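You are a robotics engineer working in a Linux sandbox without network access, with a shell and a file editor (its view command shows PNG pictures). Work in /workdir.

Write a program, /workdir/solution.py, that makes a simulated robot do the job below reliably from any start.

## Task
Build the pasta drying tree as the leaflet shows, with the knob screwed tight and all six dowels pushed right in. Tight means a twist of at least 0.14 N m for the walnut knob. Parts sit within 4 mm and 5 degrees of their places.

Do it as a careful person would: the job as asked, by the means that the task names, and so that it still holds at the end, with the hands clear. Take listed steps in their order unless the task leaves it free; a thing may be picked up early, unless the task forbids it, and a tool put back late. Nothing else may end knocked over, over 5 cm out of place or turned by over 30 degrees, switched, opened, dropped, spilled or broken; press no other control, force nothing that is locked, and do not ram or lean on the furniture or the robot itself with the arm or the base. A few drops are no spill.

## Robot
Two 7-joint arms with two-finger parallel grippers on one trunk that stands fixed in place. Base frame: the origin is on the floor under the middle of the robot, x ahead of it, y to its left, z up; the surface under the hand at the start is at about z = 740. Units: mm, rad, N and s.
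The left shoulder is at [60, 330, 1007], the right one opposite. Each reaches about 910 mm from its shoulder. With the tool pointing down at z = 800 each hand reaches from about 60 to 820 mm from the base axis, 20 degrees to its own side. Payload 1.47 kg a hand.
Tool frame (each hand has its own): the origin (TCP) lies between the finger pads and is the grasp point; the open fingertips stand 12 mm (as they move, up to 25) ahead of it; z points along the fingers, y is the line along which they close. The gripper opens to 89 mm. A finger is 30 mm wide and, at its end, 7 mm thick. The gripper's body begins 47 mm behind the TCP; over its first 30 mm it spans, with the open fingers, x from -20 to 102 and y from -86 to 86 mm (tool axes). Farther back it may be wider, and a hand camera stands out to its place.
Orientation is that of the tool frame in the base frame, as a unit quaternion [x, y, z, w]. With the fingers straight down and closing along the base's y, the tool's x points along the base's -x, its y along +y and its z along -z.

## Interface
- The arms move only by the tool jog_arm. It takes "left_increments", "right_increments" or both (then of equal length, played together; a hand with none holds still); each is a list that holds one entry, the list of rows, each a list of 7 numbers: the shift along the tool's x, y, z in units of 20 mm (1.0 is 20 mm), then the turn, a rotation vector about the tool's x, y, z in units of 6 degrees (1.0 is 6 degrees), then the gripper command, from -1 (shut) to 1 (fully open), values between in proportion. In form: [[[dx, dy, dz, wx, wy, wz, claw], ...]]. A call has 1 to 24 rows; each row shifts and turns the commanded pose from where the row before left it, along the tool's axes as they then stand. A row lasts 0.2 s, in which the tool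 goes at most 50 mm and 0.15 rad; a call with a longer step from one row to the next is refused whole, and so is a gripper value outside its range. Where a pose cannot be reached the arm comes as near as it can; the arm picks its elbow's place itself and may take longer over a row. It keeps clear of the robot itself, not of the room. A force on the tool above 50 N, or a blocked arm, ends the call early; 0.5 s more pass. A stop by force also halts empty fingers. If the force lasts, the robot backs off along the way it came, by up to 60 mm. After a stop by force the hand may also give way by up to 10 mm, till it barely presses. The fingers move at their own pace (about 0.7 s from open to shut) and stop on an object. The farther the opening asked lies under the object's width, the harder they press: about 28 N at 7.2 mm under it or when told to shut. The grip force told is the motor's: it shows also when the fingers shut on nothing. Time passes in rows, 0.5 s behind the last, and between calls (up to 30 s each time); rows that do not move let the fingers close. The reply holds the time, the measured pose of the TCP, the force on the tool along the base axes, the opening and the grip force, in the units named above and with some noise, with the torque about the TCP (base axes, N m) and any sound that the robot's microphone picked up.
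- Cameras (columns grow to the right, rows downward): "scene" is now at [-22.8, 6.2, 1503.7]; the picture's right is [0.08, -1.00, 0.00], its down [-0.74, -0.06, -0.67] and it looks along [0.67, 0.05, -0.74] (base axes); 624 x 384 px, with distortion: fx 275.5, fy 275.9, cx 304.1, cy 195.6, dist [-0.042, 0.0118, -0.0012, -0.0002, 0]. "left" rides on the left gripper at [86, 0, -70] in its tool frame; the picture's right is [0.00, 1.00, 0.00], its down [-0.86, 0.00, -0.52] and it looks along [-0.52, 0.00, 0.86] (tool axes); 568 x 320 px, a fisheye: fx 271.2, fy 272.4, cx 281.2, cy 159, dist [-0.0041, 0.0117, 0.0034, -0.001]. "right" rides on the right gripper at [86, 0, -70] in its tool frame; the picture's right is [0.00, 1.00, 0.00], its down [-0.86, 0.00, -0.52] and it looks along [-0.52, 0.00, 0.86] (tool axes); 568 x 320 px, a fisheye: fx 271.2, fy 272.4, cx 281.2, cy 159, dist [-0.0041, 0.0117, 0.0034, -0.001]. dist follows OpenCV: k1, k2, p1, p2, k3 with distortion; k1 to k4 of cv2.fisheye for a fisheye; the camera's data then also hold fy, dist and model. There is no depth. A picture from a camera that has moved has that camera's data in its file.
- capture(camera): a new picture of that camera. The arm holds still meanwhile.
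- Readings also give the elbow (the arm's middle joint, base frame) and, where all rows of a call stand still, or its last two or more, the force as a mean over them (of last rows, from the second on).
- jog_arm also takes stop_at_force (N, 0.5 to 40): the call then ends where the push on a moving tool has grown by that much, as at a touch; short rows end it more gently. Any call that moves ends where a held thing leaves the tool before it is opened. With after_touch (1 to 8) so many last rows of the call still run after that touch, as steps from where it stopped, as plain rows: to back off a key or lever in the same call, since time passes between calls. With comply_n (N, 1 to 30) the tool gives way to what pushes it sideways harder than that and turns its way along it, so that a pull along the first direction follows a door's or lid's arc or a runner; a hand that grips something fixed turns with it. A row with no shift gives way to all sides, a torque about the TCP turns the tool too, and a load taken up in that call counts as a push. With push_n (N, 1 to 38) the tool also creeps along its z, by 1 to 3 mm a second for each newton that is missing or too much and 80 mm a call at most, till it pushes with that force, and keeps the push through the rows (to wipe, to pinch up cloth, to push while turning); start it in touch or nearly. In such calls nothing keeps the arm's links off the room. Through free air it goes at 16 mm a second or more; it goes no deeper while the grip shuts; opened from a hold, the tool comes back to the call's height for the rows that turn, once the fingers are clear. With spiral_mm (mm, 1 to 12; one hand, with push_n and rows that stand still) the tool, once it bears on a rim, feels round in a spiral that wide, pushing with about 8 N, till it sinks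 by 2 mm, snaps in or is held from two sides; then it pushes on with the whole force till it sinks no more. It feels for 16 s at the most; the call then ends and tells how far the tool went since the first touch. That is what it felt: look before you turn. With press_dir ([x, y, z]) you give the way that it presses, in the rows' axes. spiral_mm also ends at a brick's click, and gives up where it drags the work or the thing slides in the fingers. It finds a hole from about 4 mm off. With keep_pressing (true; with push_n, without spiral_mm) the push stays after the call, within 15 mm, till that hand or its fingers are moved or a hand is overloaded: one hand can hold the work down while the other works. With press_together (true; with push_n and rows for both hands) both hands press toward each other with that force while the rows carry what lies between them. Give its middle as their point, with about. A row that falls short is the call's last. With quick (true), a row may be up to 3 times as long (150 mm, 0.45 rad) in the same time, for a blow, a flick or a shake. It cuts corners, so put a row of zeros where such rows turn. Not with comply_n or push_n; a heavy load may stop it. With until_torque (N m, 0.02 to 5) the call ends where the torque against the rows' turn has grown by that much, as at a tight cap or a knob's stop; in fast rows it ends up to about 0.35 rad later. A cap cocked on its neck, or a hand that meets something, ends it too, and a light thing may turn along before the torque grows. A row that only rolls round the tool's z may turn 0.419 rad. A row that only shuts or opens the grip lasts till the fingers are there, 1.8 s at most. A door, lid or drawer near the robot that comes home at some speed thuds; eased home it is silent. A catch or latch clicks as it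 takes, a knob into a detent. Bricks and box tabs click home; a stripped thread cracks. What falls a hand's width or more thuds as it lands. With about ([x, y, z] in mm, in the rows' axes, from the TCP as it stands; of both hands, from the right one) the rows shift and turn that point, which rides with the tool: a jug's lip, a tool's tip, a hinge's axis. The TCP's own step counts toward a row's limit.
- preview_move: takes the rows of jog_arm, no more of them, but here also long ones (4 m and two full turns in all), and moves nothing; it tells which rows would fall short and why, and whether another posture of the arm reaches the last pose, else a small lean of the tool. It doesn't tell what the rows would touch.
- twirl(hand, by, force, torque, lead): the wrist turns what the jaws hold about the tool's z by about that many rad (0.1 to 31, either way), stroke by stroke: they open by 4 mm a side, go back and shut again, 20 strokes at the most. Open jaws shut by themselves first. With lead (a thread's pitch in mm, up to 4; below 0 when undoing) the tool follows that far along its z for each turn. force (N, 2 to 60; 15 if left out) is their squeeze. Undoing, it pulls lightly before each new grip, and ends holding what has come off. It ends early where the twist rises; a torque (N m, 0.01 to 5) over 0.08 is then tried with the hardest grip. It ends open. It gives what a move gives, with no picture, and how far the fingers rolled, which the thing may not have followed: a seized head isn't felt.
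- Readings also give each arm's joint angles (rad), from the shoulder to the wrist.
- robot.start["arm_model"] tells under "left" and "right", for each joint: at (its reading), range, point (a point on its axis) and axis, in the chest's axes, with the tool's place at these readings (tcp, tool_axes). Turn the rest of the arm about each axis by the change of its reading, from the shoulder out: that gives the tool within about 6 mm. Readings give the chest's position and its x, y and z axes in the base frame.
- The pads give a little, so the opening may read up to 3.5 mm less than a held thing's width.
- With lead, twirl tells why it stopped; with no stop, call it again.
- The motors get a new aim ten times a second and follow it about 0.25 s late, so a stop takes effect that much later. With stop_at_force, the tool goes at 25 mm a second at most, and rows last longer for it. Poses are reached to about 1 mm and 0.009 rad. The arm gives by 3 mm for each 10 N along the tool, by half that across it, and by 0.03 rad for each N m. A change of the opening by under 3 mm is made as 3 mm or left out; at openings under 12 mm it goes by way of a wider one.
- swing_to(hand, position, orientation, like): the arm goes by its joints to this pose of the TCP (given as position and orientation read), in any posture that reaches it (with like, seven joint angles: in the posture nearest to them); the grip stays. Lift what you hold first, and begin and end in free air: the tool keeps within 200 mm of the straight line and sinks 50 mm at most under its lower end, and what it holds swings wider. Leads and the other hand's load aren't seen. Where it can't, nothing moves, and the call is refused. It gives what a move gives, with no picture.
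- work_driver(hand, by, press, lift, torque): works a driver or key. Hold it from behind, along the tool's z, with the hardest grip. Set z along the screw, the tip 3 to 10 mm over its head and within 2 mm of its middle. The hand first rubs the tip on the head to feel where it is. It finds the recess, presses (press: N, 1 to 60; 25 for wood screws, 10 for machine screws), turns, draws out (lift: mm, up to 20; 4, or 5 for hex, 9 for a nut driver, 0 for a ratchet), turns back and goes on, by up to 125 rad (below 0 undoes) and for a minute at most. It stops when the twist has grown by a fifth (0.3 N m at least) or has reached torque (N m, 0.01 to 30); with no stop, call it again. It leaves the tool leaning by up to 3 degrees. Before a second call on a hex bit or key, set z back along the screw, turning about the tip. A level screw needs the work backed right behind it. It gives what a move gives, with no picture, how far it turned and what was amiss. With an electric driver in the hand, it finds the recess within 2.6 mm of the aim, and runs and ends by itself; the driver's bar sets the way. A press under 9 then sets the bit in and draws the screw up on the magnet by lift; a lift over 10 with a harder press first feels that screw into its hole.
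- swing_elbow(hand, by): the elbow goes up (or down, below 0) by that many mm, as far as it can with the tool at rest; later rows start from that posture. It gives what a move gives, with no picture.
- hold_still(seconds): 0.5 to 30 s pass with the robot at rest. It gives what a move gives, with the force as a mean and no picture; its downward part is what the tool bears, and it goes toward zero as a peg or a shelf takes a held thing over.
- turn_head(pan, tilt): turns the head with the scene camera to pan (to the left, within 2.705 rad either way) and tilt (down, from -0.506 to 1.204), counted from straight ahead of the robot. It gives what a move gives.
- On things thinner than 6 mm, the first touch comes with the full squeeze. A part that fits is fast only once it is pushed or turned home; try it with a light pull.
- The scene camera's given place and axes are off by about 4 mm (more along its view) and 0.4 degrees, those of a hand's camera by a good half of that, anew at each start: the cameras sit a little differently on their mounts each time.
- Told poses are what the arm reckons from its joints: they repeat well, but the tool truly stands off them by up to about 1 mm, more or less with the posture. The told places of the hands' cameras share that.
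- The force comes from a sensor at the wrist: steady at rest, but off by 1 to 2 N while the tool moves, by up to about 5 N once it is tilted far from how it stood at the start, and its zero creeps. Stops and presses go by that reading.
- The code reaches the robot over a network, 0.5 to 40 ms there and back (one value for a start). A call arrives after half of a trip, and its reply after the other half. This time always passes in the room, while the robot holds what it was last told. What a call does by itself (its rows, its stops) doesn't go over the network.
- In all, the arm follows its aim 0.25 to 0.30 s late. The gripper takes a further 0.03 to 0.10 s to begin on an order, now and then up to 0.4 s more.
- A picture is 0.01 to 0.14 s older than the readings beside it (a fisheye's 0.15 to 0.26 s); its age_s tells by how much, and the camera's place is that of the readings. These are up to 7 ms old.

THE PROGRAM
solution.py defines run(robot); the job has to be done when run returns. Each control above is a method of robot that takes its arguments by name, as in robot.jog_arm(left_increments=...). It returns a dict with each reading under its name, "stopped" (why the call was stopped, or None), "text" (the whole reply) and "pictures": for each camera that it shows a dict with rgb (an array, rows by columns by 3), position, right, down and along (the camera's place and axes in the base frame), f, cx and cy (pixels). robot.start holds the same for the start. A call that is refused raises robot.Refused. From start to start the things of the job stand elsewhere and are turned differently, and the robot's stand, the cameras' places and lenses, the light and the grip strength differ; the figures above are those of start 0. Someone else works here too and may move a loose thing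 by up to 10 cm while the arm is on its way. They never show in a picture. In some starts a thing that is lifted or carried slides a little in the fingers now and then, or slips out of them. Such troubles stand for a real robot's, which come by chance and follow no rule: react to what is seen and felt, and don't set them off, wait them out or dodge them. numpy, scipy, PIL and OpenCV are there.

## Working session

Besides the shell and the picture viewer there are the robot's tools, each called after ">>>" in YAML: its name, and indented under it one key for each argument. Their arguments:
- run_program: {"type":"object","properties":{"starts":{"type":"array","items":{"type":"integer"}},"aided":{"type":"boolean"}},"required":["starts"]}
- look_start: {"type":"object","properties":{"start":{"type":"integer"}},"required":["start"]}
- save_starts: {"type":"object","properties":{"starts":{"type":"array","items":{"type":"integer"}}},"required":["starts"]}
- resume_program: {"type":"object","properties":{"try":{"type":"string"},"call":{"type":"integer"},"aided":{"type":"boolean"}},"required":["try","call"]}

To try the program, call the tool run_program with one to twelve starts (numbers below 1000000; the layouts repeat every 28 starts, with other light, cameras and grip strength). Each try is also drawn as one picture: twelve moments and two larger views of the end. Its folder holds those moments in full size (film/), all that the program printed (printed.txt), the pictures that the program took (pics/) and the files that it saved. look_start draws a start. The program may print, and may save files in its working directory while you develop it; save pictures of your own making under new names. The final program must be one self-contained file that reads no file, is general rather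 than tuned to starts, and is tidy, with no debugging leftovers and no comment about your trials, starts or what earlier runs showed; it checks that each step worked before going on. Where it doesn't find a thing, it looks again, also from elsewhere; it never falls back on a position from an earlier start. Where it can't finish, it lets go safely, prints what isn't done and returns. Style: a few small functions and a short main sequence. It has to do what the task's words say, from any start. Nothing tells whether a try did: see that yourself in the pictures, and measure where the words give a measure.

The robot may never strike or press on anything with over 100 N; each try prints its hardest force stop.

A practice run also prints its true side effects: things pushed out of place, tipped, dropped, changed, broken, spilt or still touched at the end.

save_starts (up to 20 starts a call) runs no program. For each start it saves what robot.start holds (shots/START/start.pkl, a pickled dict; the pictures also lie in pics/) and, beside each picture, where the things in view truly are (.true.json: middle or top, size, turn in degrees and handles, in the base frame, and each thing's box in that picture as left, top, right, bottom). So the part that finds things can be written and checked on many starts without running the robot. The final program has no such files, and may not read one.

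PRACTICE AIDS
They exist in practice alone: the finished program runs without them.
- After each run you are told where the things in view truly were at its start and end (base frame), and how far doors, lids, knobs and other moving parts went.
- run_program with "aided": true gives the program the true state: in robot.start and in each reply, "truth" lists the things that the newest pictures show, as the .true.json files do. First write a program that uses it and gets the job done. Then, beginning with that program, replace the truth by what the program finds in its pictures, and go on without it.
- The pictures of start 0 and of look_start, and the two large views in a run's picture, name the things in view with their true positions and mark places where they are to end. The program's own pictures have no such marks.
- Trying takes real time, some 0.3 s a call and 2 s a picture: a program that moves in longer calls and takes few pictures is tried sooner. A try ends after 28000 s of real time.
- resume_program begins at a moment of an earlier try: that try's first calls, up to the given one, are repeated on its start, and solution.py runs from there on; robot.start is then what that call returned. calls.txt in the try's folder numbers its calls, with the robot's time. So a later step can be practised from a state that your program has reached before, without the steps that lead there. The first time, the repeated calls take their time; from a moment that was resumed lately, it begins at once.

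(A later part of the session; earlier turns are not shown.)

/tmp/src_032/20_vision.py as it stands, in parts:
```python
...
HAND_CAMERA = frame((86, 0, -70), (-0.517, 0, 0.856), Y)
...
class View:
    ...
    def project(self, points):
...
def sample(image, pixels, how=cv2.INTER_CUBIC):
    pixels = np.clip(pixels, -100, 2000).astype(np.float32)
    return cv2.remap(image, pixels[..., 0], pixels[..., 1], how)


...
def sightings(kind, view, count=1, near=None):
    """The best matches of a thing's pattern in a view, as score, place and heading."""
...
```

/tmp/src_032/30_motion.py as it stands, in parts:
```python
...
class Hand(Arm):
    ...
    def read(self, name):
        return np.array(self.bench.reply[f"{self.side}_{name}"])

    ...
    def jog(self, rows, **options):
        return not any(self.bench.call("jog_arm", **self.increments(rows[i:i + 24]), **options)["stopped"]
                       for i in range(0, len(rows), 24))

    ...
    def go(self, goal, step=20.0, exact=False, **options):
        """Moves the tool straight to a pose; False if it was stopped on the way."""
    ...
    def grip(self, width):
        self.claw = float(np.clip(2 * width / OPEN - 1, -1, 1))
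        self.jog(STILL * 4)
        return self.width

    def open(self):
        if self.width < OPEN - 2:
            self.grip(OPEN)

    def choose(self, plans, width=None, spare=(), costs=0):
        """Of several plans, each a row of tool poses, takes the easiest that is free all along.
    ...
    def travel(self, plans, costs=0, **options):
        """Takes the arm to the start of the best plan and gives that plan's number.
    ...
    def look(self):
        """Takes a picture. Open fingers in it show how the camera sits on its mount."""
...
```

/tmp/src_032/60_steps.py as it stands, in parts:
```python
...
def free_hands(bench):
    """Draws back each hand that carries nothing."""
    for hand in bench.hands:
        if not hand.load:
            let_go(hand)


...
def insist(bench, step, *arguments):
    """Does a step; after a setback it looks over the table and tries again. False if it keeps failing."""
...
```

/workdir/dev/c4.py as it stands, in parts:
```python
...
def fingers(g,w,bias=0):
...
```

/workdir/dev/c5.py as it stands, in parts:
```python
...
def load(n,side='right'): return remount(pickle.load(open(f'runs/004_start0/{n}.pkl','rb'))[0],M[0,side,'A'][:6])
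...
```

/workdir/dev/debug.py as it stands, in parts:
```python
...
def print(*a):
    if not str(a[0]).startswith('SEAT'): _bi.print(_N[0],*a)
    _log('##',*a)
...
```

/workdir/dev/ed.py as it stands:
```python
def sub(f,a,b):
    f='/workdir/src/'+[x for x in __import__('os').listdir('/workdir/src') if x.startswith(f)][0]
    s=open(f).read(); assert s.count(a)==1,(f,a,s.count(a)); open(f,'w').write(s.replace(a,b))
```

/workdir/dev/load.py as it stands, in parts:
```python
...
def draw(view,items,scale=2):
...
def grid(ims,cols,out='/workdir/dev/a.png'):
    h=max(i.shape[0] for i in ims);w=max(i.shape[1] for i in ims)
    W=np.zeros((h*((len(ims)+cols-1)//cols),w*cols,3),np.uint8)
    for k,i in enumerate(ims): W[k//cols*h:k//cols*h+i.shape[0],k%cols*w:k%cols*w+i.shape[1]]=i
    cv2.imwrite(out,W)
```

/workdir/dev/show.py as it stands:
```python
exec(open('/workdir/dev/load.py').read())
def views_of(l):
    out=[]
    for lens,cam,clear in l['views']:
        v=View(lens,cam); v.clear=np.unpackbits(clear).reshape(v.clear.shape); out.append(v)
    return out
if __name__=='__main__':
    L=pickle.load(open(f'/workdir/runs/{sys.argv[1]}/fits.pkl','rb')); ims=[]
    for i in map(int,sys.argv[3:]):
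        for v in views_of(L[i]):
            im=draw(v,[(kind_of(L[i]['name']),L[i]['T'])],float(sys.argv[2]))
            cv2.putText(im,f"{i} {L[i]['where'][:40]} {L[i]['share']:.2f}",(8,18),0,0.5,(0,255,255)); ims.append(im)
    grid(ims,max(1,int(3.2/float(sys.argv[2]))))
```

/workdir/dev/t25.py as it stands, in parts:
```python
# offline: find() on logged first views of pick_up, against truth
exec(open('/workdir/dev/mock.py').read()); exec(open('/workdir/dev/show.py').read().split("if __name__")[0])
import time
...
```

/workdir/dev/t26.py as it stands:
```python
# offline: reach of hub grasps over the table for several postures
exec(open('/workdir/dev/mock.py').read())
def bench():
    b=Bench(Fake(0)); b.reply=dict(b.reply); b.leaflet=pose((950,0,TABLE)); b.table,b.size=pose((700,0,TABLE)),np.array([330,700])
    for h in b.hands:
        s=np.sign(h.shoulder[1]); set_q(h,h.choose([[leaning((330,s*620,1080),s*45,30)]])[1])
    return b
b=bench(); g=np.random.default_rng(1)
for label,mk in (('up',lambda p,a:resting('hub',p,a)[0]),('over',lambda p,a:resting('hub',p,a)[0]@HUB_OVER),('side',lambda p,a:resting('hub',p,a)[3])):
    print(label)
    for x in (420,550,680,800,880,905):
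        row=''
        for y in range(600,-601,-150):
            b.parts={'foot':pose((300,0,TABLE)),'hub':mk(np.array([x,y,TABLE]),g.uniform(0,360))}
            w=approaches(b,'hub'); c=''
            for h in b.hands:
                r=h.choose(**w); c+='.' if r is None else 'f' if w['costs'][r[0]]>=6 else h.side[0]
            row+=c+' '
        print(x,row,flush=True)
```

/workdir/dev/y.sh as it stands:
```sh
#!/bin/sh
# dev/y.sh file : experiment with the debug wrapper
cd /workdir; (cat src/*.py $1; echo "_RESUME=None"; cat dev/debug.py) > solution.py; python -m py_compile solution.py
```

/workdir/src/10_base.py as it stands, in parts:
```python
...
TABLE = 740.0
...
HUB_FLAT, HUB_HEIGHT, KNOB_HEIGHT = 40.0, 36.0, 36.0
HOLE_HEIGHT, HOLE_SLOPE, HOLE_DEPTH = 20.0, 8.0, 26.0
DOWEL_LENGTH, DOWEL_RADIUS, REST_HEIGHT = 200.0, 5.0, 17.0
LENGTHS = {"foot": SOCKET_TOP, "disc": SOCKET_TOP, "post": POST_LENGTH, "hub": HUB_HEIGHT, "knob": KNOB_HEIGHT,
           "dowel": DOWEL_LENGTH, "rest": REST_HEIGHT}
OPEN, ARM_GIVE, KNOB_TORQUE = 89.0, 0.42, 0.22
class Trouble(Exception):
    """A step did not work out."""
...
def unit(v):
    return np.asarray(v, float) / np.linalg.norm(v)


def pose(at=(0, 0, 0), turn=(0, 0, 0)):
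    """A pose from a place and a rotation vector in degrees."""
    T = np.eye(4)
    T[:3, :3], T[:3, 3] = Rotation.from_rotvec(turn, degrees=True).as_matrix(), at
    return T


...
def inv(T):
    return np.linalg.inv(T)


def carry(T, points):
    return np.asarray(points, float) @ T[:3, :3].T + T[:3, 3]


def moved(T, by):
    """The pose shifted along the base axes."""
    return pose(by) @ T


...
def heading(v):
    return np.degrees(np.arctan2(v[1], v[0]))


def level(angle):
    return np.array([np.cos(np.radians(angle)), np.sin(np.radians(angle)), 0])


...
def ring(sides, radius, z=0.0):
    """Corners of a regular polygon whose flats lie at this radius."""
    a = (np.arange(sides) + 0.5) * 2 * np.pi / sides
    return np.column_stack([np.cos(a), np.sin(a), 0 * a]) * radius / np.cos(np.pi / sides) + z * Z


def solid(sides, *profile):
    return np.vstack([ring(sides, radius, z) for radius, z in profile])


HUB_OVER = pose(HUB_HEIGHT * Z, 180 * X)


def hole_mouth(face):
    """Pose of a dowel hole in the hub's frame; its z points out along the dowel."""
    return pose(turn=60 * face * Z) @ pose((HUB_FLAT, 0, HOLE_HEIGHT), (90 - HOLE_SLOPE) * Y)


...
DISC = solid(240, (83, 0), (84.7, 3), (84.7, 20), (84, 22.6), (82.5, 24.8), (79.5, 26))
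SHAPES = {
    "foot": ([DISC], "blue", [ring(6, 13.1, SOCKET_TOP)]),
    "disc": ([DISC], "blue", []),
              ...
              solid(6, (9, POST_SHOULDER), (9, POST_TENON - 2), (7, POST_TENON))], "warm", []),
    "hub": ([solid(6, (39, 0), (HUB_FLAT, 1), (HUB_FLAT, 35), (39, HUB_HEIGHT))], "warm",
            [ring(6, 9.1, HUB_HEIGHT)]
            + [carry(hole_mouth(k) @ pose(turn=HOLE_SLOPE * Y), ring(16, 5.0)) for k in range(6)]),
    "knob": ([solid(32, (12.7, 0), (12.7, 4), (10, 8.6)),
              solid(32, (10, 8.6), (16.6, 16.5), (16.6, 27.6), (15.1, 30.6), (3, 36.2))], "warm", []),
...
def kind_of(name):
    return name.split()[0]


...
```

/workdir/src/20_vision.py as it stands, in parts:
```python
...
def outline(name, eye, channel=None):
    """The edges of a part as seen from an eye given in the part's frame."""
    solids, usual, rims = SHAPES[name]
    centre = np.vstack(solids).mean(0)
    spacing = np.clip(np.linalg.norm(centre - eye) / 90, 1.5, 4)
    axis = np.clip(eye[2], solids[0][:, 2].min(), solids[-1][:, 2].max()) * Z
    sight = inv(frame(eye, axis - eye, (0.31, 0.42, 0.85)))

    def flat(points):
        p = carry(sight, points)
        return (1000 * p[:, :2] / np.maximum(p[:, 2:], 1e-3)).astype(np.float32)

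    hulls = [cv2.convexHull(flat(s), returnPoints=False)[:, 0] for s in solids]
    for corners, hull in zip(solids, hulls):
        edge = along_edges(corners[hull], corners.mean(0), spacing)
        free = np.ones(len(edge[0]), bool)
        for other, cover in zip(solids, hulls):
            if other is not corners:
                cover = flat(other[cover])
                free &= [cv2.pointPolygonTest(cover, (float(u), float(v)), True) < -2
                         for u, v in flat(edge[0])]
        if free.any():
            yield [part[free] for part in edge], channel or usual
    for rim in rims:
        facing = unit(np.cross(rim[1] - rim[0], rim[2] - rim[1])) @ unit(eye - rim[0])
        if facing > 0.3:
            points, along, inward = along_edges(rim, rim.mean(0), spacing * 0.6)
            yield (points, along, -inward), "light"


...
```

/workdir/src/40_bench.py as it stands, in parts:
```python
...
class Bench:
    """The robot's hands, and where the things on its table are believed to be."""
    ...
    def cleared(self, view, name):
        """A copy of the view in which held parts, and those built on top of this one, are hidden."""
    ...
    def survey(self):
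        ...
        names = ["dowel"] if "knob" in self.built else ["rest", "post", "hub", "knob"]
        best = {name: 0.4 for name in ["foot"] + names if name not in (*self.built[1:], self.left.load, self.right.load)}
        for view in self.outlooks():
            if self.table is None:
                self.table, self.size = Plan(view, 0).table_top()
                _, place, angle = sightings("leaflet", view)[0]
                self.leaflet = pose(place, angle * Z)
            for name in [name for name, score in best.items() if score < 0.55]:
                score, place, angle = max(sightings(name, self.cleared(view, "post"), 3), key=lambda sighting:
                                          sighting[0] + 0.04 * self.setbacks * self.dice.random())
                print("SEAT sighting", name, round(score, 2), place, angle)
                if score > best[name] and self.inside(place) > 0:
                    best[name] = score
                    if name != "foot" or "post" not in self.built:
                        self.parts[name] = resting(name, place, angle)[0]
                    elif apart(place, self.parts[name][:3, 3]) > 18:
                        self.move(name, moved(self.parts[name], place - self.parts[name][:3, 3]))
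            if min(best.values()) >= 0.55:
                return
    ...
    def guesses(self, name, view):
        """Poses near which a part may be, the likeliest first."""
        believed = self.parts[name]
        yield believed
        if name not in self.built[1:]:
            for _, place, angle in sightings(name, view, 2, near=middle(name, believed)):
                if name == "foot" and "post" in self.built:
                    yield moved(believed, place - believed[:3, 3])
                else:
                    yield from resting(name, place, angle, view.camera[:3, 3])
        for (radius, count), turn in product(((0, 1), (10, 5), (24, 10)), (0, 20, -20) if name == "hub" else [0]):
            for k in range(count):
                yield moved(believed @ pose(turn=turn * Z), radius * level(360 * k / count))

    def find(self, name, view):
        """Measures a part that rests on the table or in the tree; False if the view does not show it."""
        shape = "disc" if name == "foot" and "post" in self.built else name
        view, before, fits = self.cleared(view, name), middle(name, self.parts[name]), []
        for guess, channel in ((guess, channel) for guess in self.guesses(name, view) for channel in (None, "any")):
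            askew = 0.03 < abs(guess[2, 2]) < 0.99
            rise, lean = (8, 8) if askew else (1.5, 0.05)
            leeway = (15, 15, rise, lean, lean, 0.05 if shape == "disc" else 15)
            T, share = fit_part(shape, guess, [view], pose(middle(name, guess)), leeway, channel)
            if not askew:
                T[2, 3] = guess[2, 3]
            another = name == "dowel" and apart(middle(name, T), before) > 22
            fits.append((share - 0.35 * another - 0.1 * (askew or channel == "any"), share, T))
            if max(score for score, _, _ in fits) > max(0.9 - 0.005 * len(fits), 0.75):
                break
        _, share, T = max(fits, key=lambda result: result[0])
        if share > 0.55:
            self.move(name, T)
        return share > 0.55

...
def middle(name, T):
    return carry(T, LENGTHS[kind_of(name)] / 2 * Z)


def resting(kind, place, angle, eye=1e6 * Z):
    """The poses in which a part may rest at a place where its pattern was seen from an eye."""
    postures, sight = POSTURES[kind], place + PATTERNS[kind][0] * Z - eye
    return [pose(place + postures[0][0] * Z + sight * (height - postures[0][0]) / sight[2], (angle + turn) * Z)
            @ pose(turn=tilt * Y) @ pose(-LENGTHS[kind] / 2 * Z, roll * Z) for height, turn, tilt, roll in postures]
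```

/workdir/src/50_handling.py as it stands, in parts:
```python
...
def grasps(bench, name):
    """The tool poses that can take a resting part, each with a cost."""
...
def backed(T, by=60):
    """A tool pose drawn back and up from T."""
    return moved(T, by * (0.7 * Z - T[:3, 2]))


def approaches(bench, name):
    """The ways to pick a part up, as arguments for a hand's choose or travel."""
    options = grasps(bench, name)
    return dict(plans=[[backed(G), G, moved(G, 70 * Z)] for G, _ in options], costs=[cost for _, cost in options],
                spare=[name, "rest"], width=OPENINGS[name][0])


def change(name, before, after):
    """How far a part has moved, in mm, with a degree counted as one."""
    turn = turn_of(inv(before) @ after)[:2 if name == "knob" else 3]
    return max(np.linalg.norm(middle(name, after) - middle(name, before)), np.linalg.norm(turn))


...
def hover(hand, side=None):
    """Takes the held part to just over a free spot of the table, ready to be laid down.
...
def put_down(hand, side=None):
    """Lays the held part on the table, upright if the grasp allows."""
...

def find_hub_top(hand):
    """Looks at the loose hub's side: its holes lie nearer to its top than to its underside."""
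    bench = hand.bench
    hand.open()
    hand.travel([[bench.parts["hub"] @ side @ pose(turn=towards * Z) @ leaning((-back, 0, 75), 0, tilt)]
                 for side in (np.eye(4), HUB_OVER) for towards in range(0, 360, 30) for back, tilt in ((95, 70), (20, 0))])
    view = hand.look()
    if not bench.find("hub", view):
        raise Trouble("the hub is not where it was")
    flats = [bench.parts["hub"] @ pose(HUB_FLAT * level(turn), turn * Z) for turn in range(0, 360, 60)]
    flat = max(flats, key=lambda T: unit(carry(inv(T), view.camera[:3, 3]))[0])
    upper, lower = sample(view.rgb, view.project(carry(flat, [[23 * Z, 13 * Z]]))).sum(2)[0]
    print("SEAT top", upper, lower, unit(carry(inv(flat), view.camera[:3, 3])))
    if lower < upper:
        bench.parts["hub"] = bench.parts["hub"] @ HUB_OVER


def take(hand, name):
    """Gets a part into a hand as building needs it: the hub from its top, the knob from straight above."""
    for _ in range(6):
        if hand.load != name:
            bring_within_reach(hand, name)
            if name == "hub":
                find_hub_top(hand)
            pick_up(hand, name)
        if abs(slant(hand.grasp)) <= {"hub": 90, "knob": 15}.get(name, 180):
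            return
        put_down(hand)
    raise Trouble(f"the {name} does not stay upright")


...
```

View /workdir/runs/033_start304/film.png

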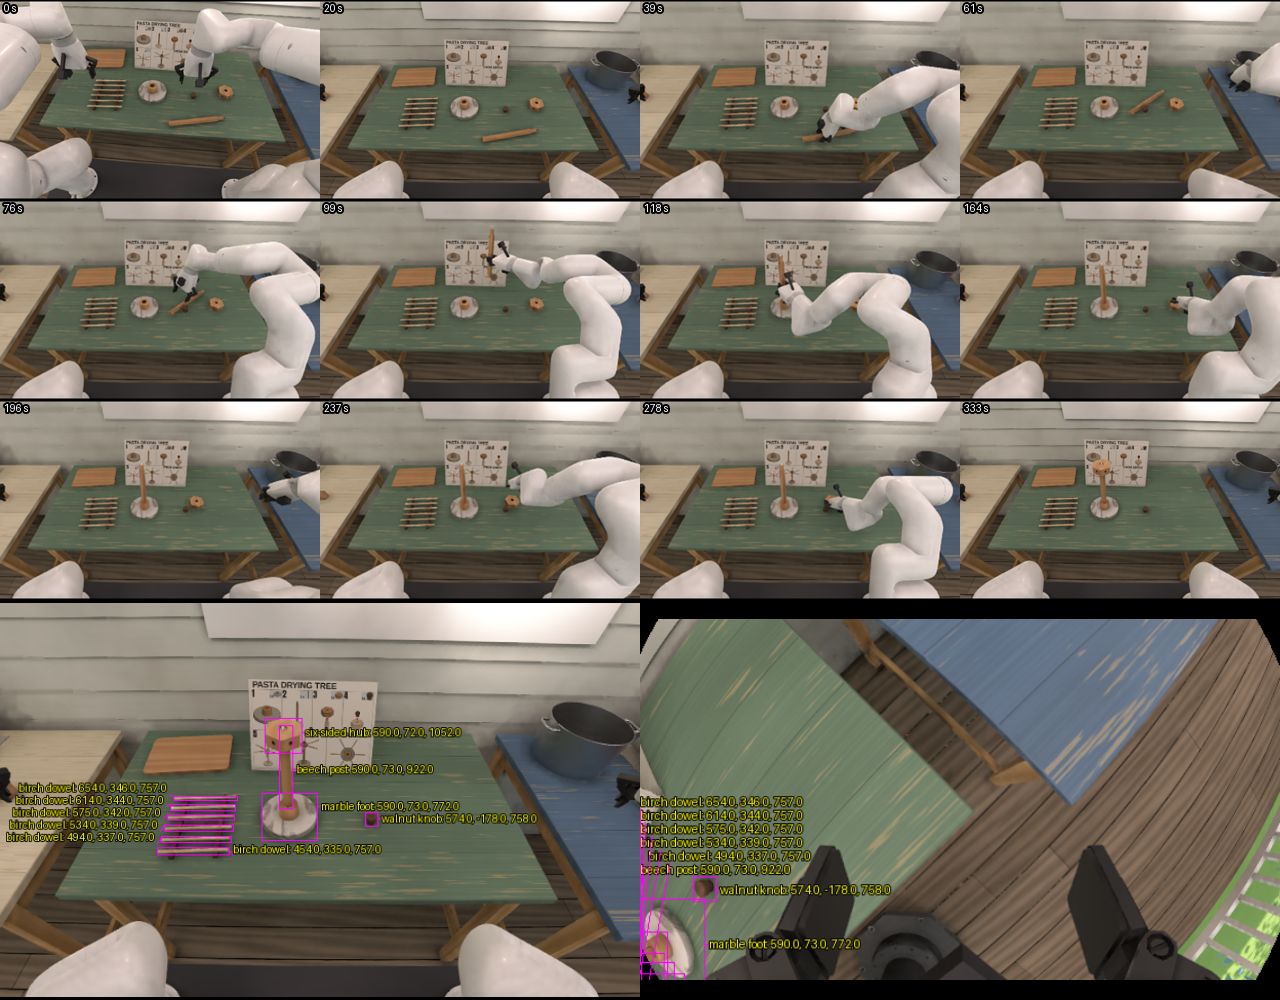

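```bash
cd /workdir && C=200 dev/lt 033_start305 256 313 | sed -e 's/foot.*hub/hub/' | awk '!/FIT/ || /share 0.[6-9]|share 1/' | cut -c1-190 | head -50
```

```text
256    truth right hub [568, -459, 780] -91/90; knob [776, -285, 758] -31/0
256    FIT 55 hub find<find_hub_top<take<push_on share 0.98 mid [ 568.1 -458.9  779.6] moved [-6.1  5.5 -0.4] [-0.   0.   9.4]
256 ## SEAT top 186.03897 426.40253 [ 0.8  0.2 -0.6]
263    truth right hub [569, -455, 780] -99/90; knob [776, -285, 758] -31/0
263    FIT 56 hub find<pick_up<take<push_on share 0.98 mid [ 569.5 -455.8  779.9] moved [ 1.5  3.  -0.1] [ 0.  -0.  -7.5]
264 t361/1.2 jog_arm r grip<pick_up<take<push_on  [ 541.2 -410.4  869.5] F [-0.1 -0.3 -0.4] M [0.01, -0.01, 0.01] w 88.7  
265 t362/1.7 jog_arm r go<pick_up<take<push_on  [ 559.1 -428.1  821.3] F [ 0.1  0.  -0.7] M [-0.06, 0.0, -0.04] w 88.7  
266 t365/3.1 jog_arm r go<pick_up<take<push_on {'stop_at_force': 7} [ 566.6 -445.3  788.5] F [ 0.1 -0.4 -0.5] M [0.0, 0.02, -0.02] w 88.7  
267 t366/1.0 jog_arm r go<pick_up<take<push_on {'stop_at_force': 7} [ 566.7 -445.3  787.5] F [ 0.  -0.4 -0.5] M [0.01, 0.0, 0.0] w 88.7  
268    truth right hub [571, -457, 780] -98/90; knob [776, -285, 758] -31/0
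269 t371/5.4 jog_arm r go<pick_up<take<push_on  [ 540.5 -410.2  869.7] F [ 0.3 -0.1 -0.7] M [-0.03, 0.02, -0.04] w 88.7  
272    truth right hub [571, -457, 780] -98/90; knob [776, -285, 758] -31/0
272    FIT 251 hub find<pick_up<take<push_on share 0.98 mid [ 571.  -457.3  779.5] moved [ 1.4 -1.5 -0.5] [-0.  -0.   0.1]
273 t374/1.3 jog_arm r grip<pick_up<take<push_on  [ 549.1 -404.   869.1] F [ 0.1 -0.2 -0.3] M [0.01, 0.02, -0.03] w 88.7  
274 t376/1.7 jog_arm r go<pick_up<take<push_on  [ 560.4 -430.1  822.2] F [ 0.2  0.1 -0.6] M [-0.06, 0.03, -0.05] w 88.7  
275 t379/2.8 jog_arm r go<pick_up<take<push_on {'stop_at_force': 7} [ 567.9 -446.6  788.1] F [ 0.1  0.  -0.2] M [-0.01, 0.04, -0.05] w 88.7  
276    truth right hub [573, -458, 780] -98/90; knob [776, -285, 758] -31/0
277 t384/4.5 jog_arm r go<pick_up<take<push_on  [ 548.9 -403.8  868.9] F [ 0.  -0.1 -0.5] M [-0.02, 0.01, -0.02] w 88.7  
282    truth right hub [573, -458, 780] -98/90; knob [776, -285, 758] -31/0
282    FIT 446 hub find<pick_up<take<push_on share 0.98 mid [ 572.3 -458.3  779.7] moved [-0.5  1.  -0.3] [ 0.  0. -0.]
283 t390/1.4 jog_arm r grip<pick_up<take<push_on  [ 607.  -415.6  869.1] F [ 0.2 -0.1 -0.2] M [0.02, 0.05, -0.04] w 88.7  
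284 t392/1.5 jog_arm r go<pick_up<take<push_on  [ 589.5 -434.4  821.7] F [ 0.3  0.1 -0.3] M [-0.01, 0.08, -0.05] w 88.7  
285 t394/2.5 jog_arm r go<pick_up<take<push_on {'stop_at_force': 7} [ 577.7 -449.1  788. ] F [ 0.1  0.2 -0.2] M [-0.02, 0.04, -0.02] w 88.7  
286    truth right hub [570, -459, 780] -99/90; knob [776, -285, 758] -31/0
286    FIT 512 hub find<pick_up<take<push_on share 0.61 mid [ 600.7 -357.5  779.6] moved [-0.1  8.8 -0.4] [ 0.  -0.   9.8]
287 t400/4.9 jog_arm r go<pick_up<take<push_on  [ 607.7 -415.7  869.8] F [-0.1 -0.2 -0.2] M [0.02, 0.03, -0.04] w 88.7  
290    truth right hub [570, -459, 780] -99/90; knob [776, -285, 758] -31/0
290    FIT 641 hub find<pick_up<take<push_on share 0.99 mid [ 569.9 -458.8  779.6] moved [ 0.3  1.3 -0.4] [ 0.   0.  -0.4]
291 t403/1.3 jog_arm r grip<pick_up<take<push_on  [ 604.3 -415.9  869.1] F [ 0.1 -0.1 -0.5] M [-0.02, 0.07, -0.04] w 88.7  
292 t404/1.3 jog_arm r go<pick_up<take<push_on  [ 587.7 -435.6  821.9] F [ 0.1 -0.1 -0.4] M [-0.01, 0.05, -0.03] w 88.7  
293 t407/3.0 jog_arm r go<pick_up<take<push_on {'stop_at_force': 7} [ 575.1 -450.3  787.9] F [-0.1 -0.1 -0.2] M [0.01, 0.04, -0.01] w 88.7  
294 t408/1.2 jog_arm r go<pick_up<take<push_on {'stop_at_force': 7} [ 576.6 -449.3  787.7] F [-0.1 -0.1 -0.2] M [0.0, 0.03, -0.01] w 88.7  
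295    truth right hub [567, -460, 780] -100/90; knob [776, -285, 758] -31/0
296 t414/4.6 jog_arm r go<pick_up<take<push_on  [ 604.5 -416.1  869.3] F [ 0.  -0.1 -0.6] M [-0.02, 0.06, -0.03] w 88.7  
299    truth right hub [567, -460, 780] -100/90; knob [776, -285, 758] -31/0
299    FIT 836 hub find<pick_up<take<push_on share 0.98 mid [ 567.2 -459.9  779.7] moved [ 0.4  0.8 -0.3] [ 0.   0.  -0.7]
300 t417/1.2 jog_arm r grip<pick_up<take<push_on  [ 602.1 -417.9  869.1] F [ 0.1  0.  -0.3] M [-0.01, 0.06, -0.03] w 88.7  
301 t418/1.3 jog_arm r go<pick_up<take<push_on  [ 585.8 -437.2  822.1] F [ 0.2 -0.1 -0.2] M [0.02, 0.05, -0.05] w 88.7  
302 t421/2.5 jog_arm r go<pick_up<take<push_on {'stop_at_force': 7} [ 573.  -450.8  787.4] F [ 0.  -0.1 -0.2] M [0.01, 0.03, -0.03] w 88.7  
303 t422/1.2 jog_arm r go<pick_up<take<push_on {'stop_at_force': 7} [ 574.  -450.8  787.9] F [-0.4  0.1 -0.4] M [-0.02, 0.0, 0.02] w 88.7  
304    truth right hub [566, -460, 780] -101/90; knob [776, -285, 758] -31/0
305 t427/4.7 jog_arm r go<pick_up<take<push_on  [ 602.1 -417.9  869.4] F [ 0.2 -0.3 -0.5] M [0.0, 0.07, -0.06] w 88.7  
308    truth right hub [566, -460, 780] -100/90; knob [776, -285, 758] -31/0
308    FIT 1031 hub find<pick_up<take<push_on share 0.98 mid [ 565.3 -460.1  779.9] moved [-1.9 -0.2 -0.1] [0.  0.  0.1]
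309 t431/1.1 jog_arm r grip<pick_up<take<push_on  [ 603.1 -417.9  869.5] F [ 0.2 -0.2 -0.6] M [-0.01, 0.07, -0.05] w 88.7  
310 t432/1.3 jog_arm r go<pick_up<take<push_on  [ 583.7 -436.7  821.6] F [ 0.1  0.1 -0.4] M [-0.02, 0.06, -0.03] w 88.7  
311 t435/2.1 jog_arm r go<pick_up<take<push_on {'stop_at_force': 7} [ 571.8 -450.8  787.8] F [ 0.1 -0.4 -0.3] M [0.03, 0.04, -0.06] w 88.7  
312    truth right hub [564, -460, 780] -102/90; knob [776, -285, 758] -31/0
313 t440/4.5 jog_arm r go<pick_up<take<push_on  [ 602.  -418.2  869.9] F [ 0.1 -0.1 -0.5] M [-0.01, 0.07, -0.03] w 88.7  
313 ## Setback: the hub does not stay in place
```

```bash
cd /workdir && python - <<'E'
exec(open('/workdir/dev/show.py').read().split("if __name__")[0])
ims=[]
for s,c in ((305,268),(305,295),(305,312),(301,176)):
    L=pickle.load(open(f'runs/033_start{s}/fits.pkl','rb'))
    c=min({l['call'] for l in L},key=lambda k:abs(k-c))
    l=[l for l in L if l['call']==c][0]
    im=draw(views_of(l)[0],[(kind_of(l['name']),l['T'])],1.2); cv2.putText(im,f"{s} {c} {l['share']:.2f}",(8,18),0,0.6,(0,255,255)); ims.append(im)
grid(ims,2)
E
```

```text
(no output)
```

View /workdir/dev/a.png

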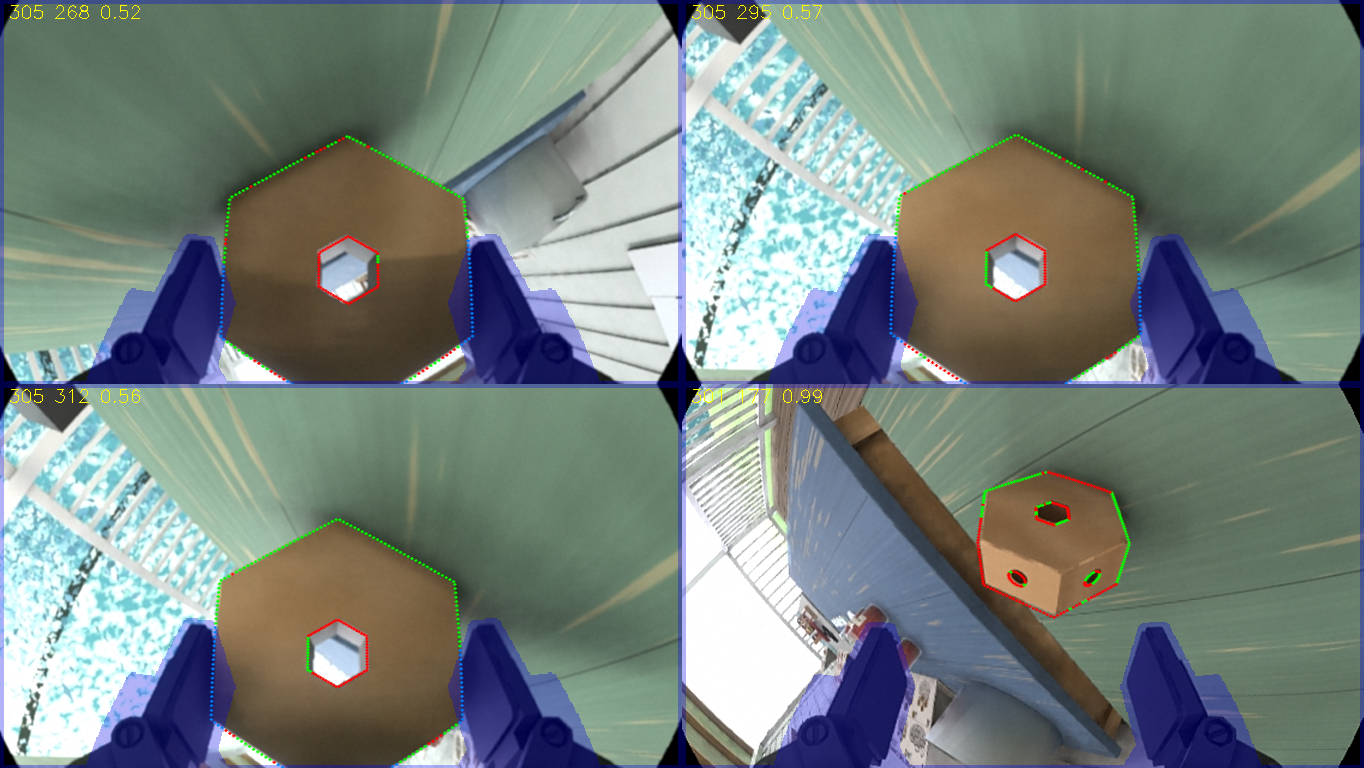

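```bash
cd /workdir && python - <<'E'
import sys; sys.path.insert(0,'dev')
from ed import sub
sub('20','''            yield (points, along, -inward), "light"''','''            yield (points, along, -inward), channel or "light"''')
sub('10','''HUB_OVER = pose(HUB_HEIGHT * Z, 180 * X)


def hole_mouth''','''def hole_mouth''')
sub('10','''SHAPES = {
''','''HUB = solid(6, (39, 0), (HUB_FLAT, 1), (HUB_FLAT, 35), (39, HUB_HEIGHT))
HUB_OVER = pose(HUB_HEIGHT * Z, 180 * X)
BORE = [ring(6, 9.1, HUB_HEIGHT), carry(HUB_OVER, ring(6, 9.1, HUB_HEIGHT))]
SHAPES = {
''')
sub('10','''    "hub": ([solid(6, (39, 0), (HUB_FLAT, 1), (HUB_FLAT, 35), (39, HUB_HEIGHT))], "warm",
            [ring(6, 9.1, HUB_HEIGHT)]
            + [carry(hole_mouth(k) @ pose(turn=HOLE_SLOPE * Y), ring(16, 5.0)) for k in range(6)]),
''','''    "hub": ([HUB], "warm", BORE + [carry(hole_mouth(k) @ pose(turn=HOLE_SLOPE * Y), ring(16, 5.0)) for k in range(6)]),
    "block": ([HUB], "warm", BORE),
''')
sub('10','''"hub": HUB_HEIGHT, "knob": KNOB_HEIGHT,
           "dowel"''','''"hub": HUB_HEIGHT, "block": HUB_HEIGHT,
           "knob": KNOB_HEIGHT, "dowel"''')
sub('40','''        shape = "disc" if name == "foot" and "post" in self.built else name
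''','''        shape = "block" if name == "hub" and name not in self.built else name
        shape = "disc" if name == "foot" and "post" in self.built else shape
''')
sub('40','''                score, place, angle = max(sightings(name, self.cleared(view, "post"), 3), key=lambda sighting:
                                          sighting[0] + 0.04 * self.setbacks * self.dice.random())
''','''                found = sightings(name, self.cleared(view, "post" if name == "foot" else "foot"), 3)
                score, place, angle = max(found, key=lambda one: one[0] + 0.04 * self.setbacks * self.dice.random())
''')
sub('40','''            for _, place, angle in sightings(name, view, 2, near=middle(name, believed)):
                if name == "foot" and "post" in self.built:
                    yield moved(believed, place - believed[:3, 3])
                else:
                    yield from resting(name, place, angle, view.camera[:3, 3])
''','''            with suppress(Trouble):
                for _, place, angle in sightings(name, view, 2, near=middle(name, believed)):
                    if name == "foot" and "post" in self.built:
                        yield moved(believed, place - believed[:3, 3])
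                    else:
                        yield from resting(name, place, angle, view.camera[:3, 3])
''')
sub('50','''    """A tool pose drawn back and up from T."""
    return moved(T, by * (0.7 * Z - T[:3, 2]))
''','''    """A tool pose drawn back and up from T, along the faces of the fingers."""
    return T @ pose(by * (0.7 * T[2, :3] * (1, 0, 1) - Z))
''')
s=open('src/50_handling.py').read()
i=s.index('def find_hub_top('); j=s.index('def take(')
s=s[:i]+'''def find_hub_top(hand):
    """Looks at a side of the loose hub: the hole in it lies nearer to the top than to the underside."""
    bench, sides = hand.bench, [pose(HUB_FLAT * level(turn) + 18 * Z, turn * Z) for turn in range(0, 360, 60)]
    ways = list(product(sides, (0, 40, -40), range(0, 360, 90)))
    for _ in range(3):
        believed = bench.parts["hub"]
        hand.open()
        side = ways[hand.travel([[believed @ side @ pose(turn=(askew - 90) * Y) @ pose(-195 * Z, roll * Z)
                                  @ inv(HAND_CAMERA)] for side, askew, roll in ways],
                                costs=[abs(askew) / 20 for _, askew, _ in ways])]
        view = hand.look()
        if not bench.find("hub", view):
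            break
        side = max((bench.parts["hub"] @ side for side in sides), key=lambda T: carry(inv(T), view.camera[:3, 3])[0])
        upper, lower = sample(view.rgb, view.project(carry(side, [[4.5 * Z, -4.5 * Z]]))).sum(2)[0]
        print("SEAT top", upper, lower, unit(carry(inv(side), view.camera[:3, 3])))
        if unit(carry(inv(side), view.camera[:3, 3]))[0] > 0.6:
            bench.parts["hub"] = bench.parts["hub"] @ (HUB_OVER if lower < upper else np.eye(4))
            return
    raise Trouble("the hub is not where it was")


'''+s[j:]
s=s.replace("side = ways[hand.travel([[believed","hand.travel([[believed").replace('''                                  @ inv(HAND_CAMERA)] for side, askew, roll in ways],
                                costs=[abs(askew) / 20 for _, askew, _ in ways])]''','''                      @ inv(HAND_CAMERA)] for side, askew, roll in ways], costs=[abs(way[1]) / 20 for way in ways])''')
open('src/50_handling.py','w').write(s)
E
cat > dev/t27.py <<'E'
# offline: the hub's side view
exec(open('/workdir/dev/t26.py').read().split("for label")[0])
sides=[pose(HUB_FLAT * level(turn) + 18 * Z, turn * Z) for turn in range(0, 360, 60)]
ways = list(product(sides, (0, 40, -40), range(0, 360, 90)))
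for k in (0,3,14):
    print(k)
    for x in (420,550,680,800,900):
        row=''
        for y in range(300,-601,-150):
            b.parts={'foot':pose((300,0,TABLE)),'hub':resting('hub',np.array([x,y,TABLE]),g.uniform(0,360))[k]}
            T=b.parts['hub']; P=[[T @ side @ pose(turn=(askew - 90) * Y) @ pose(-195 * Z, roll * Z)@ inv(HAND_CAMERA)] for side, askew, roll in ways]
            r=b.right.choose(P,costs=[abs(w[1])/20 for w in ways])
            row+=' ....... ' if r is None else f'{ways[r[0]][1]:4d}/{ways[r[0]][2]:3d} '
        print(x,row,flush=True)
E
python dev/t27.py; python dev/t25.py
```

```text
0
420  -40/270  -40/270  -40/270  -40/270  -40/270  -40/270  -40/270 
550  -40/  0  -40/180  -40/270  -40/270  -40/270  -40/270  -40/270 
680  -40/180  -40/180  -40/  0  -40/270  -40/270  -40/180  -40/270 
800  .......  -40/  0  -40/  0  -40/180  -40/  0  -40/  0  -40/180 
900  .......  -40/  0  -40/180  -40/  0  -40/180  -40/180  -40/  0 
3
420    0/  0    0/ 90    0/  0    0/180    0/180    0/  0    0/  0 
550    0/270    0/180    0/  0    0/  0    0/  0    0/ 90    0/180 
680    0/270    0/270    0/  0    0/180    0/  0    0/180    0/180 
800  -40/ 90    0/ 90    0/  0    0/270    0/180    0/ 90    0/  0 
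900  .......   40/270    0/ 90    0/ 90    0/270    0/ 90   40/ 90 
14
420    0/270    0/270    0/270    0/270    0/270    0/270    0/270 
550    0/270    0/270    0/  0    0/270    0/270    0/270    0/270 
680  -40/  0    0/270    0/270    0/270    0/270    0/270    0/270 
800  -40/ 90    0/270    0/270    0/270    0/270    0/270    0/270 
900  .......  -40/  0  -40/  0    0/270    0/  0  -40/  0    0/  0 
032_start226 100 hub True [ 0.81 -0.28  0.  ] tilt 90/90 0.3s old 0.21 [  0.11   7.69 -22.  ]
032_start226 117 hub True [ 0.97 -0.24 -0.  ] tilt 90/90 0.2s old 0.23 [  0.15   7.24 -22.  ]
032_start226 134 hub True [ 0.92 -0.37  0.  ] tilt 90/90 0.3s old 0.20 [  0.01   6.79 -22.  ]
032_start226 151 hub True [ 0.79 -0.28 -0.  ] tilt 90/90 0.2s old 0.23 [  0.2    7.22 -22.  ]
032_start251 123 hub True [-0.21 -1.23 -0.36] tilt 23/24 0.5s old 0.24 [ -5.25  -0.54 -16.  ]
032_start251 149 hub True [ 0.1  -1.31 -0.57] tilt 23/24 0.5s old 0.23 [ -4.83  -0.56 -16.  ]
032_start251 175 hub True [ 0.2  -1.05 -0.56] tilt 24/24 0.5s old 0.25 [ -2.36  -5.52 -16.  ]
032_start251 201 hub True [ 0.01 -1.22 -0.46] tilt 23/24 0.5s old 0.24 [ -2.05  -5.46 -16.  ]
032_start236 56 post True [-1.49  0.67 -0.6 ] tilt 81/81 0.9s old 0.64 [ -0.22  -0.32 -25.  ]
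032_start236 59 post True [-1.36  0.45 -0.23] tilt 81/81 0.9s old 0.70 [ -1.47  -2.38 -25.  ]
032_start236 63 post False [ -1.47  -2.38 -25.  ] tilt 90/81 2.3s old 0.47 [ -3.3   -8.95 -25.  ]
032_start236 68 post True [-2.28  0.84 -0.63] tilt 81/81 0.9s old 0.74 [ -0.76  -1.84 -25.  ]
032_start236 73 post False [ -0.76  -1.84 -25.  ] tilt 90/81 2.3s old 0.44 [  8.35  14.76 -25.02]
```

```bash
cd /workdir && python - <<'E'
import sys; sys.path.insert(0,'dev')
from ed import sub
sub('50','"dowel": (30, 5, 11.5)','"dowel": (20, 5, 11.5)')
sub('50','''def pick_up(hand, name):
''','''def roll_clear(hand, grasp, view):
    """Rolls a dowel away from what lies close beside it, under the tips of the shut fingers."""
    dowel = hand.bench.parts["dowel"]
    line, across = carry(dowel, np.outer(range(0, 200, 10), Z)), unit(np.cross(Z, dowel[:3, 2]))
    beside = lambda way: sample(view.rgb, view.project([line + off * way for off in range(9, 24, 2)]))
    way = min((across, -across), key=lambda way: beside(way)[..., 2].mean())
    hand.go(backed(grasp, 25))
    hand.grip(0)
    hand.go(grasp, stop_at_force=2)
    hand.jog([(*2 * way @ grasp[:3, :3], 0, 0, 0)] * 10, push_n=2, press_dir=(-grasp[2, :3]).tolist())
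    hand.go(moved(hand.tool, 20 * Z))


def pick_up(hand, name):
''')
sub('50','''        start = hand.tool
        if not bench.find(name, hand.look()):
''','''        start, view = hand.tool, hand.look()
        if not bench.find(name, view):
''')
sub('50','''        believed = bench.parts[name]
        if (np.linalg.norm((hand.tool - grasp)[:3, 3]) < 2.5 and bench.find(name, hand.look())
                and change(name, believed, bench.parts[name]) < 2.5):
            break
        hand.go(start)
''','''        believed, blocked = bench.parts[name], np.linalg.norm((hand.tool - grasp)[:3, 3]) > 2.5
        if not blocked and bench.find(name, hand.look()) and change(name, believed, bench.parts[name]) < 2.5:
            break
        if blocked and name == "dowel":
            roll_clear(hand, grasp, view)
        hand.go(start)
''')
E
cat > dev/e10.py <<'E'

def crowd(bench,face,d):
    hand=bench.left
    rest = bench.parts["rest"]; across = rest[:3, 1] * np.sign(rest[0, 1])
    bench.parts["dowel"] = resting("dowel", rest[:3, 3] + (40 * face - 100) * across, heading(rest[:3, 0]))[0]
    ways=approaches(bench,'dowel'); hand.open(); planned=ways['plans'][hand.travel(**ways)][1]
    bench.find('dowel',hand.look()); D=bench.parts['dowel']
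    G=min((G for G, _ in grasps(bench, 'dowel')), key=lambda G: np.linalg.norm((G - planned) * (99, 99, 99, 1)))
    across=unit(np.cross(Z,D[:3,2])); across*=np.sign(across[0])
    G=moved(G,25*unit(G[:3,2]*(1,1,0))-20*across)
    hand.grip(0); hand.go(moved(G,30*Z)); hand.go(G,stop_at_force=5)
    hand.go(moved(G,(8+40-d)*across),step=1.5); hand.go(moved(hand.tool,-3*across)); hand.go(moved(hand.tool,40*Z))
    bench.parts['dowel']=moved(D,(40-d)*across)
    print('crowded',d)
    pick_up(hand,'dowel'); print('picked',hand.width)
    hover(hand,side=480); put_down(hand,480); bench.parts[f'dowel {face}']=bench.parts.pop('dowel')
def run(robot):
    bench = Bench(robot)
    insist(bench, Bench.survey)
    for face,d in enumerate((10,13,16,19)):
        try: crowd(bench,face,d)
        except Trouble as t: print('TROUBLE',t); free_hands(bench)
E
dev/y.sh dev/e10.py
```

```text
(no output)
```

>>> run_program:
  starts: [312,313,314]
  aided: true

```text
start 312: the program ran to its end; ended at 306 s after 202 calls; force stops 0; side effects: none; picture: runs/034_start312/film.png
truly, at the start (base frame, mm): marble foot middle [590.0, -36.0, 772.0], turned 173.0 degrees; beech post middle [438.0, -254.0, 753.0], turned 87.0 degrees; six-sided hub middle [601.0, -215.0, 758.0], turned -16.0 degrees; birch dowel middle [521.0, 258.0, 757.0], turned -20.0 degrees; birch dowel middle [558.0, 244.0, 757.0], turned -20.0 degrees; birch dowel middle [595.0, 230.0, 757.0], turned -20.0 degrees; birch dowel middle [634.0, 215.0, 757.0], turned 160.0 degrees; birch dowel middle [670.0, 202.0, 757.0], turned -20.0 degrees; birch dowel middle [708.0, 188.0, 757.0], turned -20.0 degrees; walnut knob middle [726.0, -321.0, 758.0], turned 82.0 degrees; dowel rest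 middle [615.0, 223.0, 748.0], turned -110.0 degrees
truly, at the end (base frame, mm): marble foot middle [590.0, -36.0, 772.0], turned 173.0 degrees; beech post middle [438.0, -254.0, 753.0], turned 87.0 degrees; six-sided hub middle [601.0, -215.0, 758.0], turned -16.0 degrees; birch dowel middle [588.0, 488.0, 745.0], turned 90.0 degrees; birch dowel middle [589.0, 429.0, 745.0], turned -90.0 degrees; birch dowel middle [769.0, 368.0, 755.0], turned -82.0 degrees; birch dowel middle [739.0, -20.0, 745.0], turned 180.0 degrees; birch dowel middle [778.0, 161.0, 757.0], turned -21.0 degrees; birch dowel middle [816.0, 147.0, 757.0], turned -21.0 degrees; walnut knob middle [726.0, -321.0, 758.0], turned 82.0 degrees; dowel rest middle [723.0, 182.0, 748.0], turned -111.0 degrees; small pasta board middle [930.0, 405.0, 748.0], turned -85.0 degrees
31 crowded 10
41 picked 9.6
78 crowded 13
88 picked 9.6
121 crowded 16
134 picked 9.6
167 crowded 19
186 picked 10.0

start 313: the program ran to its end; ended at 313 s after 204 calls; force stops 0; side effects: none; picture: runs/034_start313/film.png
truly, at the start (base frame, mm): marble foot middle [673.0, -29.0, 772.0], turned 128.0 degrees; beech post middle [501.0, -276.0, 753.0], turned 84.0 degrees; six-sided hub middle [668.0, -355.0, 758.0], turned 6.0 degrees; birch dowel middle [541.0, 233.0, 757.0], turned 15.0 degrees; birch dowel middle [580.0, 243.0, 757.0], turned 15.0 degrees; birch dowel middle [618.0, 253.0, 757.0], turned 15.0 degrees; birch dowel middle [658.0, 264.0, 757.0], turned -165.0 degrees; birch dowel middle [696.0, 274.0, 757.0], turned 15.0 degrees; birch dowel middle [734.0, 284.0, 757.0], turned 15.0 degrees; walnut knob middle [770.0, -211.0, 758.0], turned 47.0 degrees; dowel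 rest middle [638.0, 258.0, 748.0], turned -75.0 degrees
truly, at the end (base frame, mm): marble foot middle [673.0, -29.0, 772.0], turned 128.0 degrees; beech post middle [501.0, -276.0, 753.0], turned 84.0 degrees; six-sided hub middle [668.0, -355.0, 758.0], turned 6.0 degrees; birch dowel middle [685.0, 512.0, 745.0], turned -99.0 degrees; birch dowel middle [641.0, -191.0, 745.0], turned 45.0 degrees; birch dowel middle [649.0, 490.0, 745.0], turned 90.0 degrees; birch dowel middle [762.0, 48.0, 745.0], turned -135.0 degrees; birch dowel middle [798.0, 300.0, 757.0], turned 17.0 degrees; birch dowel middle [837.0, 311.0, 757.0], turned 17.0 degrees; walnut knob middle [770.0, -211.0, 758.0], turned 47.0 degrees; pasta drying tree leaflet middle [981.0, -48.0, 873.0], turned -80.0 degrees
31 crowded 10
41 picked 9.8
49 TROUBLE the dowel has slipped out of the fingers
70 crowded 13
90 picked 10.1
124 crowded 16
155 picked 9.8
178 crowded 19
188 picked 10.1

start 314: the program ran to its end; ended at 273 s after 181 calls; force stops 0; side effects: none; picture: runs/034_start314/film.png
truly, at the start (base frame, mm): marble foot middle [607.0, -19.0, 772.0], turned 12.0 degrees; beech post middle [441.0, -352.0, 753.0], turned 89.0 degrees; six-sided hub middle [681.0, -182.0, 758.0], turned 93.0 degrees; birch dowel middle [438.0, 300.0, 757.0], turned -10.0 degrees; birch dowel middle [478.0, 293.0, 757.0], turned -10.0 degrees; birch dowel middle [517.0, 287.0, 757.0], turned -10.0 degrees; birch dowel middle [558.0, 279.0, 757.0], turned 170.0 degrees; birch dowel middle [596.0, 273.0, 757.0], turned -10.0 degrees; birch dowel middle [635.0, 266.0, 757.0], turned -10.0 degrees; walnut knob middle [710.0, -279.0, 758.0], turned -157.0 degrees; dowel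 rest middle [537.0, 283.0, 748.0], turned -100.0 degrees
truly, at the end (base frame, mm): marble foot middle [607.0, -19.0, 772.0], turned 12.0 degrees; beech post middle [441.0, -352.0, 753.0], turned 89.0 degrees; six-sided hub middle [681.0, -182.0, 758.0], turned 93.0 degrees; birch dowel middle [590.0, 489.0, 745.0], turned -90.0 degrees; birch dowel middle [762.0, 220.0, 745.0], turned 175.0 degrees; birch dowel middle [710.0, 429.0, 754.0], turned -63.0 degrees; birch dowel middle [699.0, 46.0, 745.0], turned 45.0 degrees; birch dowel middle [694.0, 253.0, 757.0], turned -11.0 degrees; birch dowel middle [733.0, 245.0, 757.0], turned -11.0 degrees; walnut knob middle [710.0, -279.0, 758.0], turned -157.0 degrees; dowel rest middle [636.0, 264.0, 748.0], turned -101.0 degrees; pasta drying tree leaflet middle [901.0, -56.0, 873.0], turned -89.0 degrees; small pasta board middle [880.0, 405.0, 748.0], turned -85.0 degrees
30 crowded 10
40 picked 9.6
72 crowded 13
85 picked 10.0
121 crowded 16
132 picked 9.6
154 crowded 19
164 picked 10.0
```

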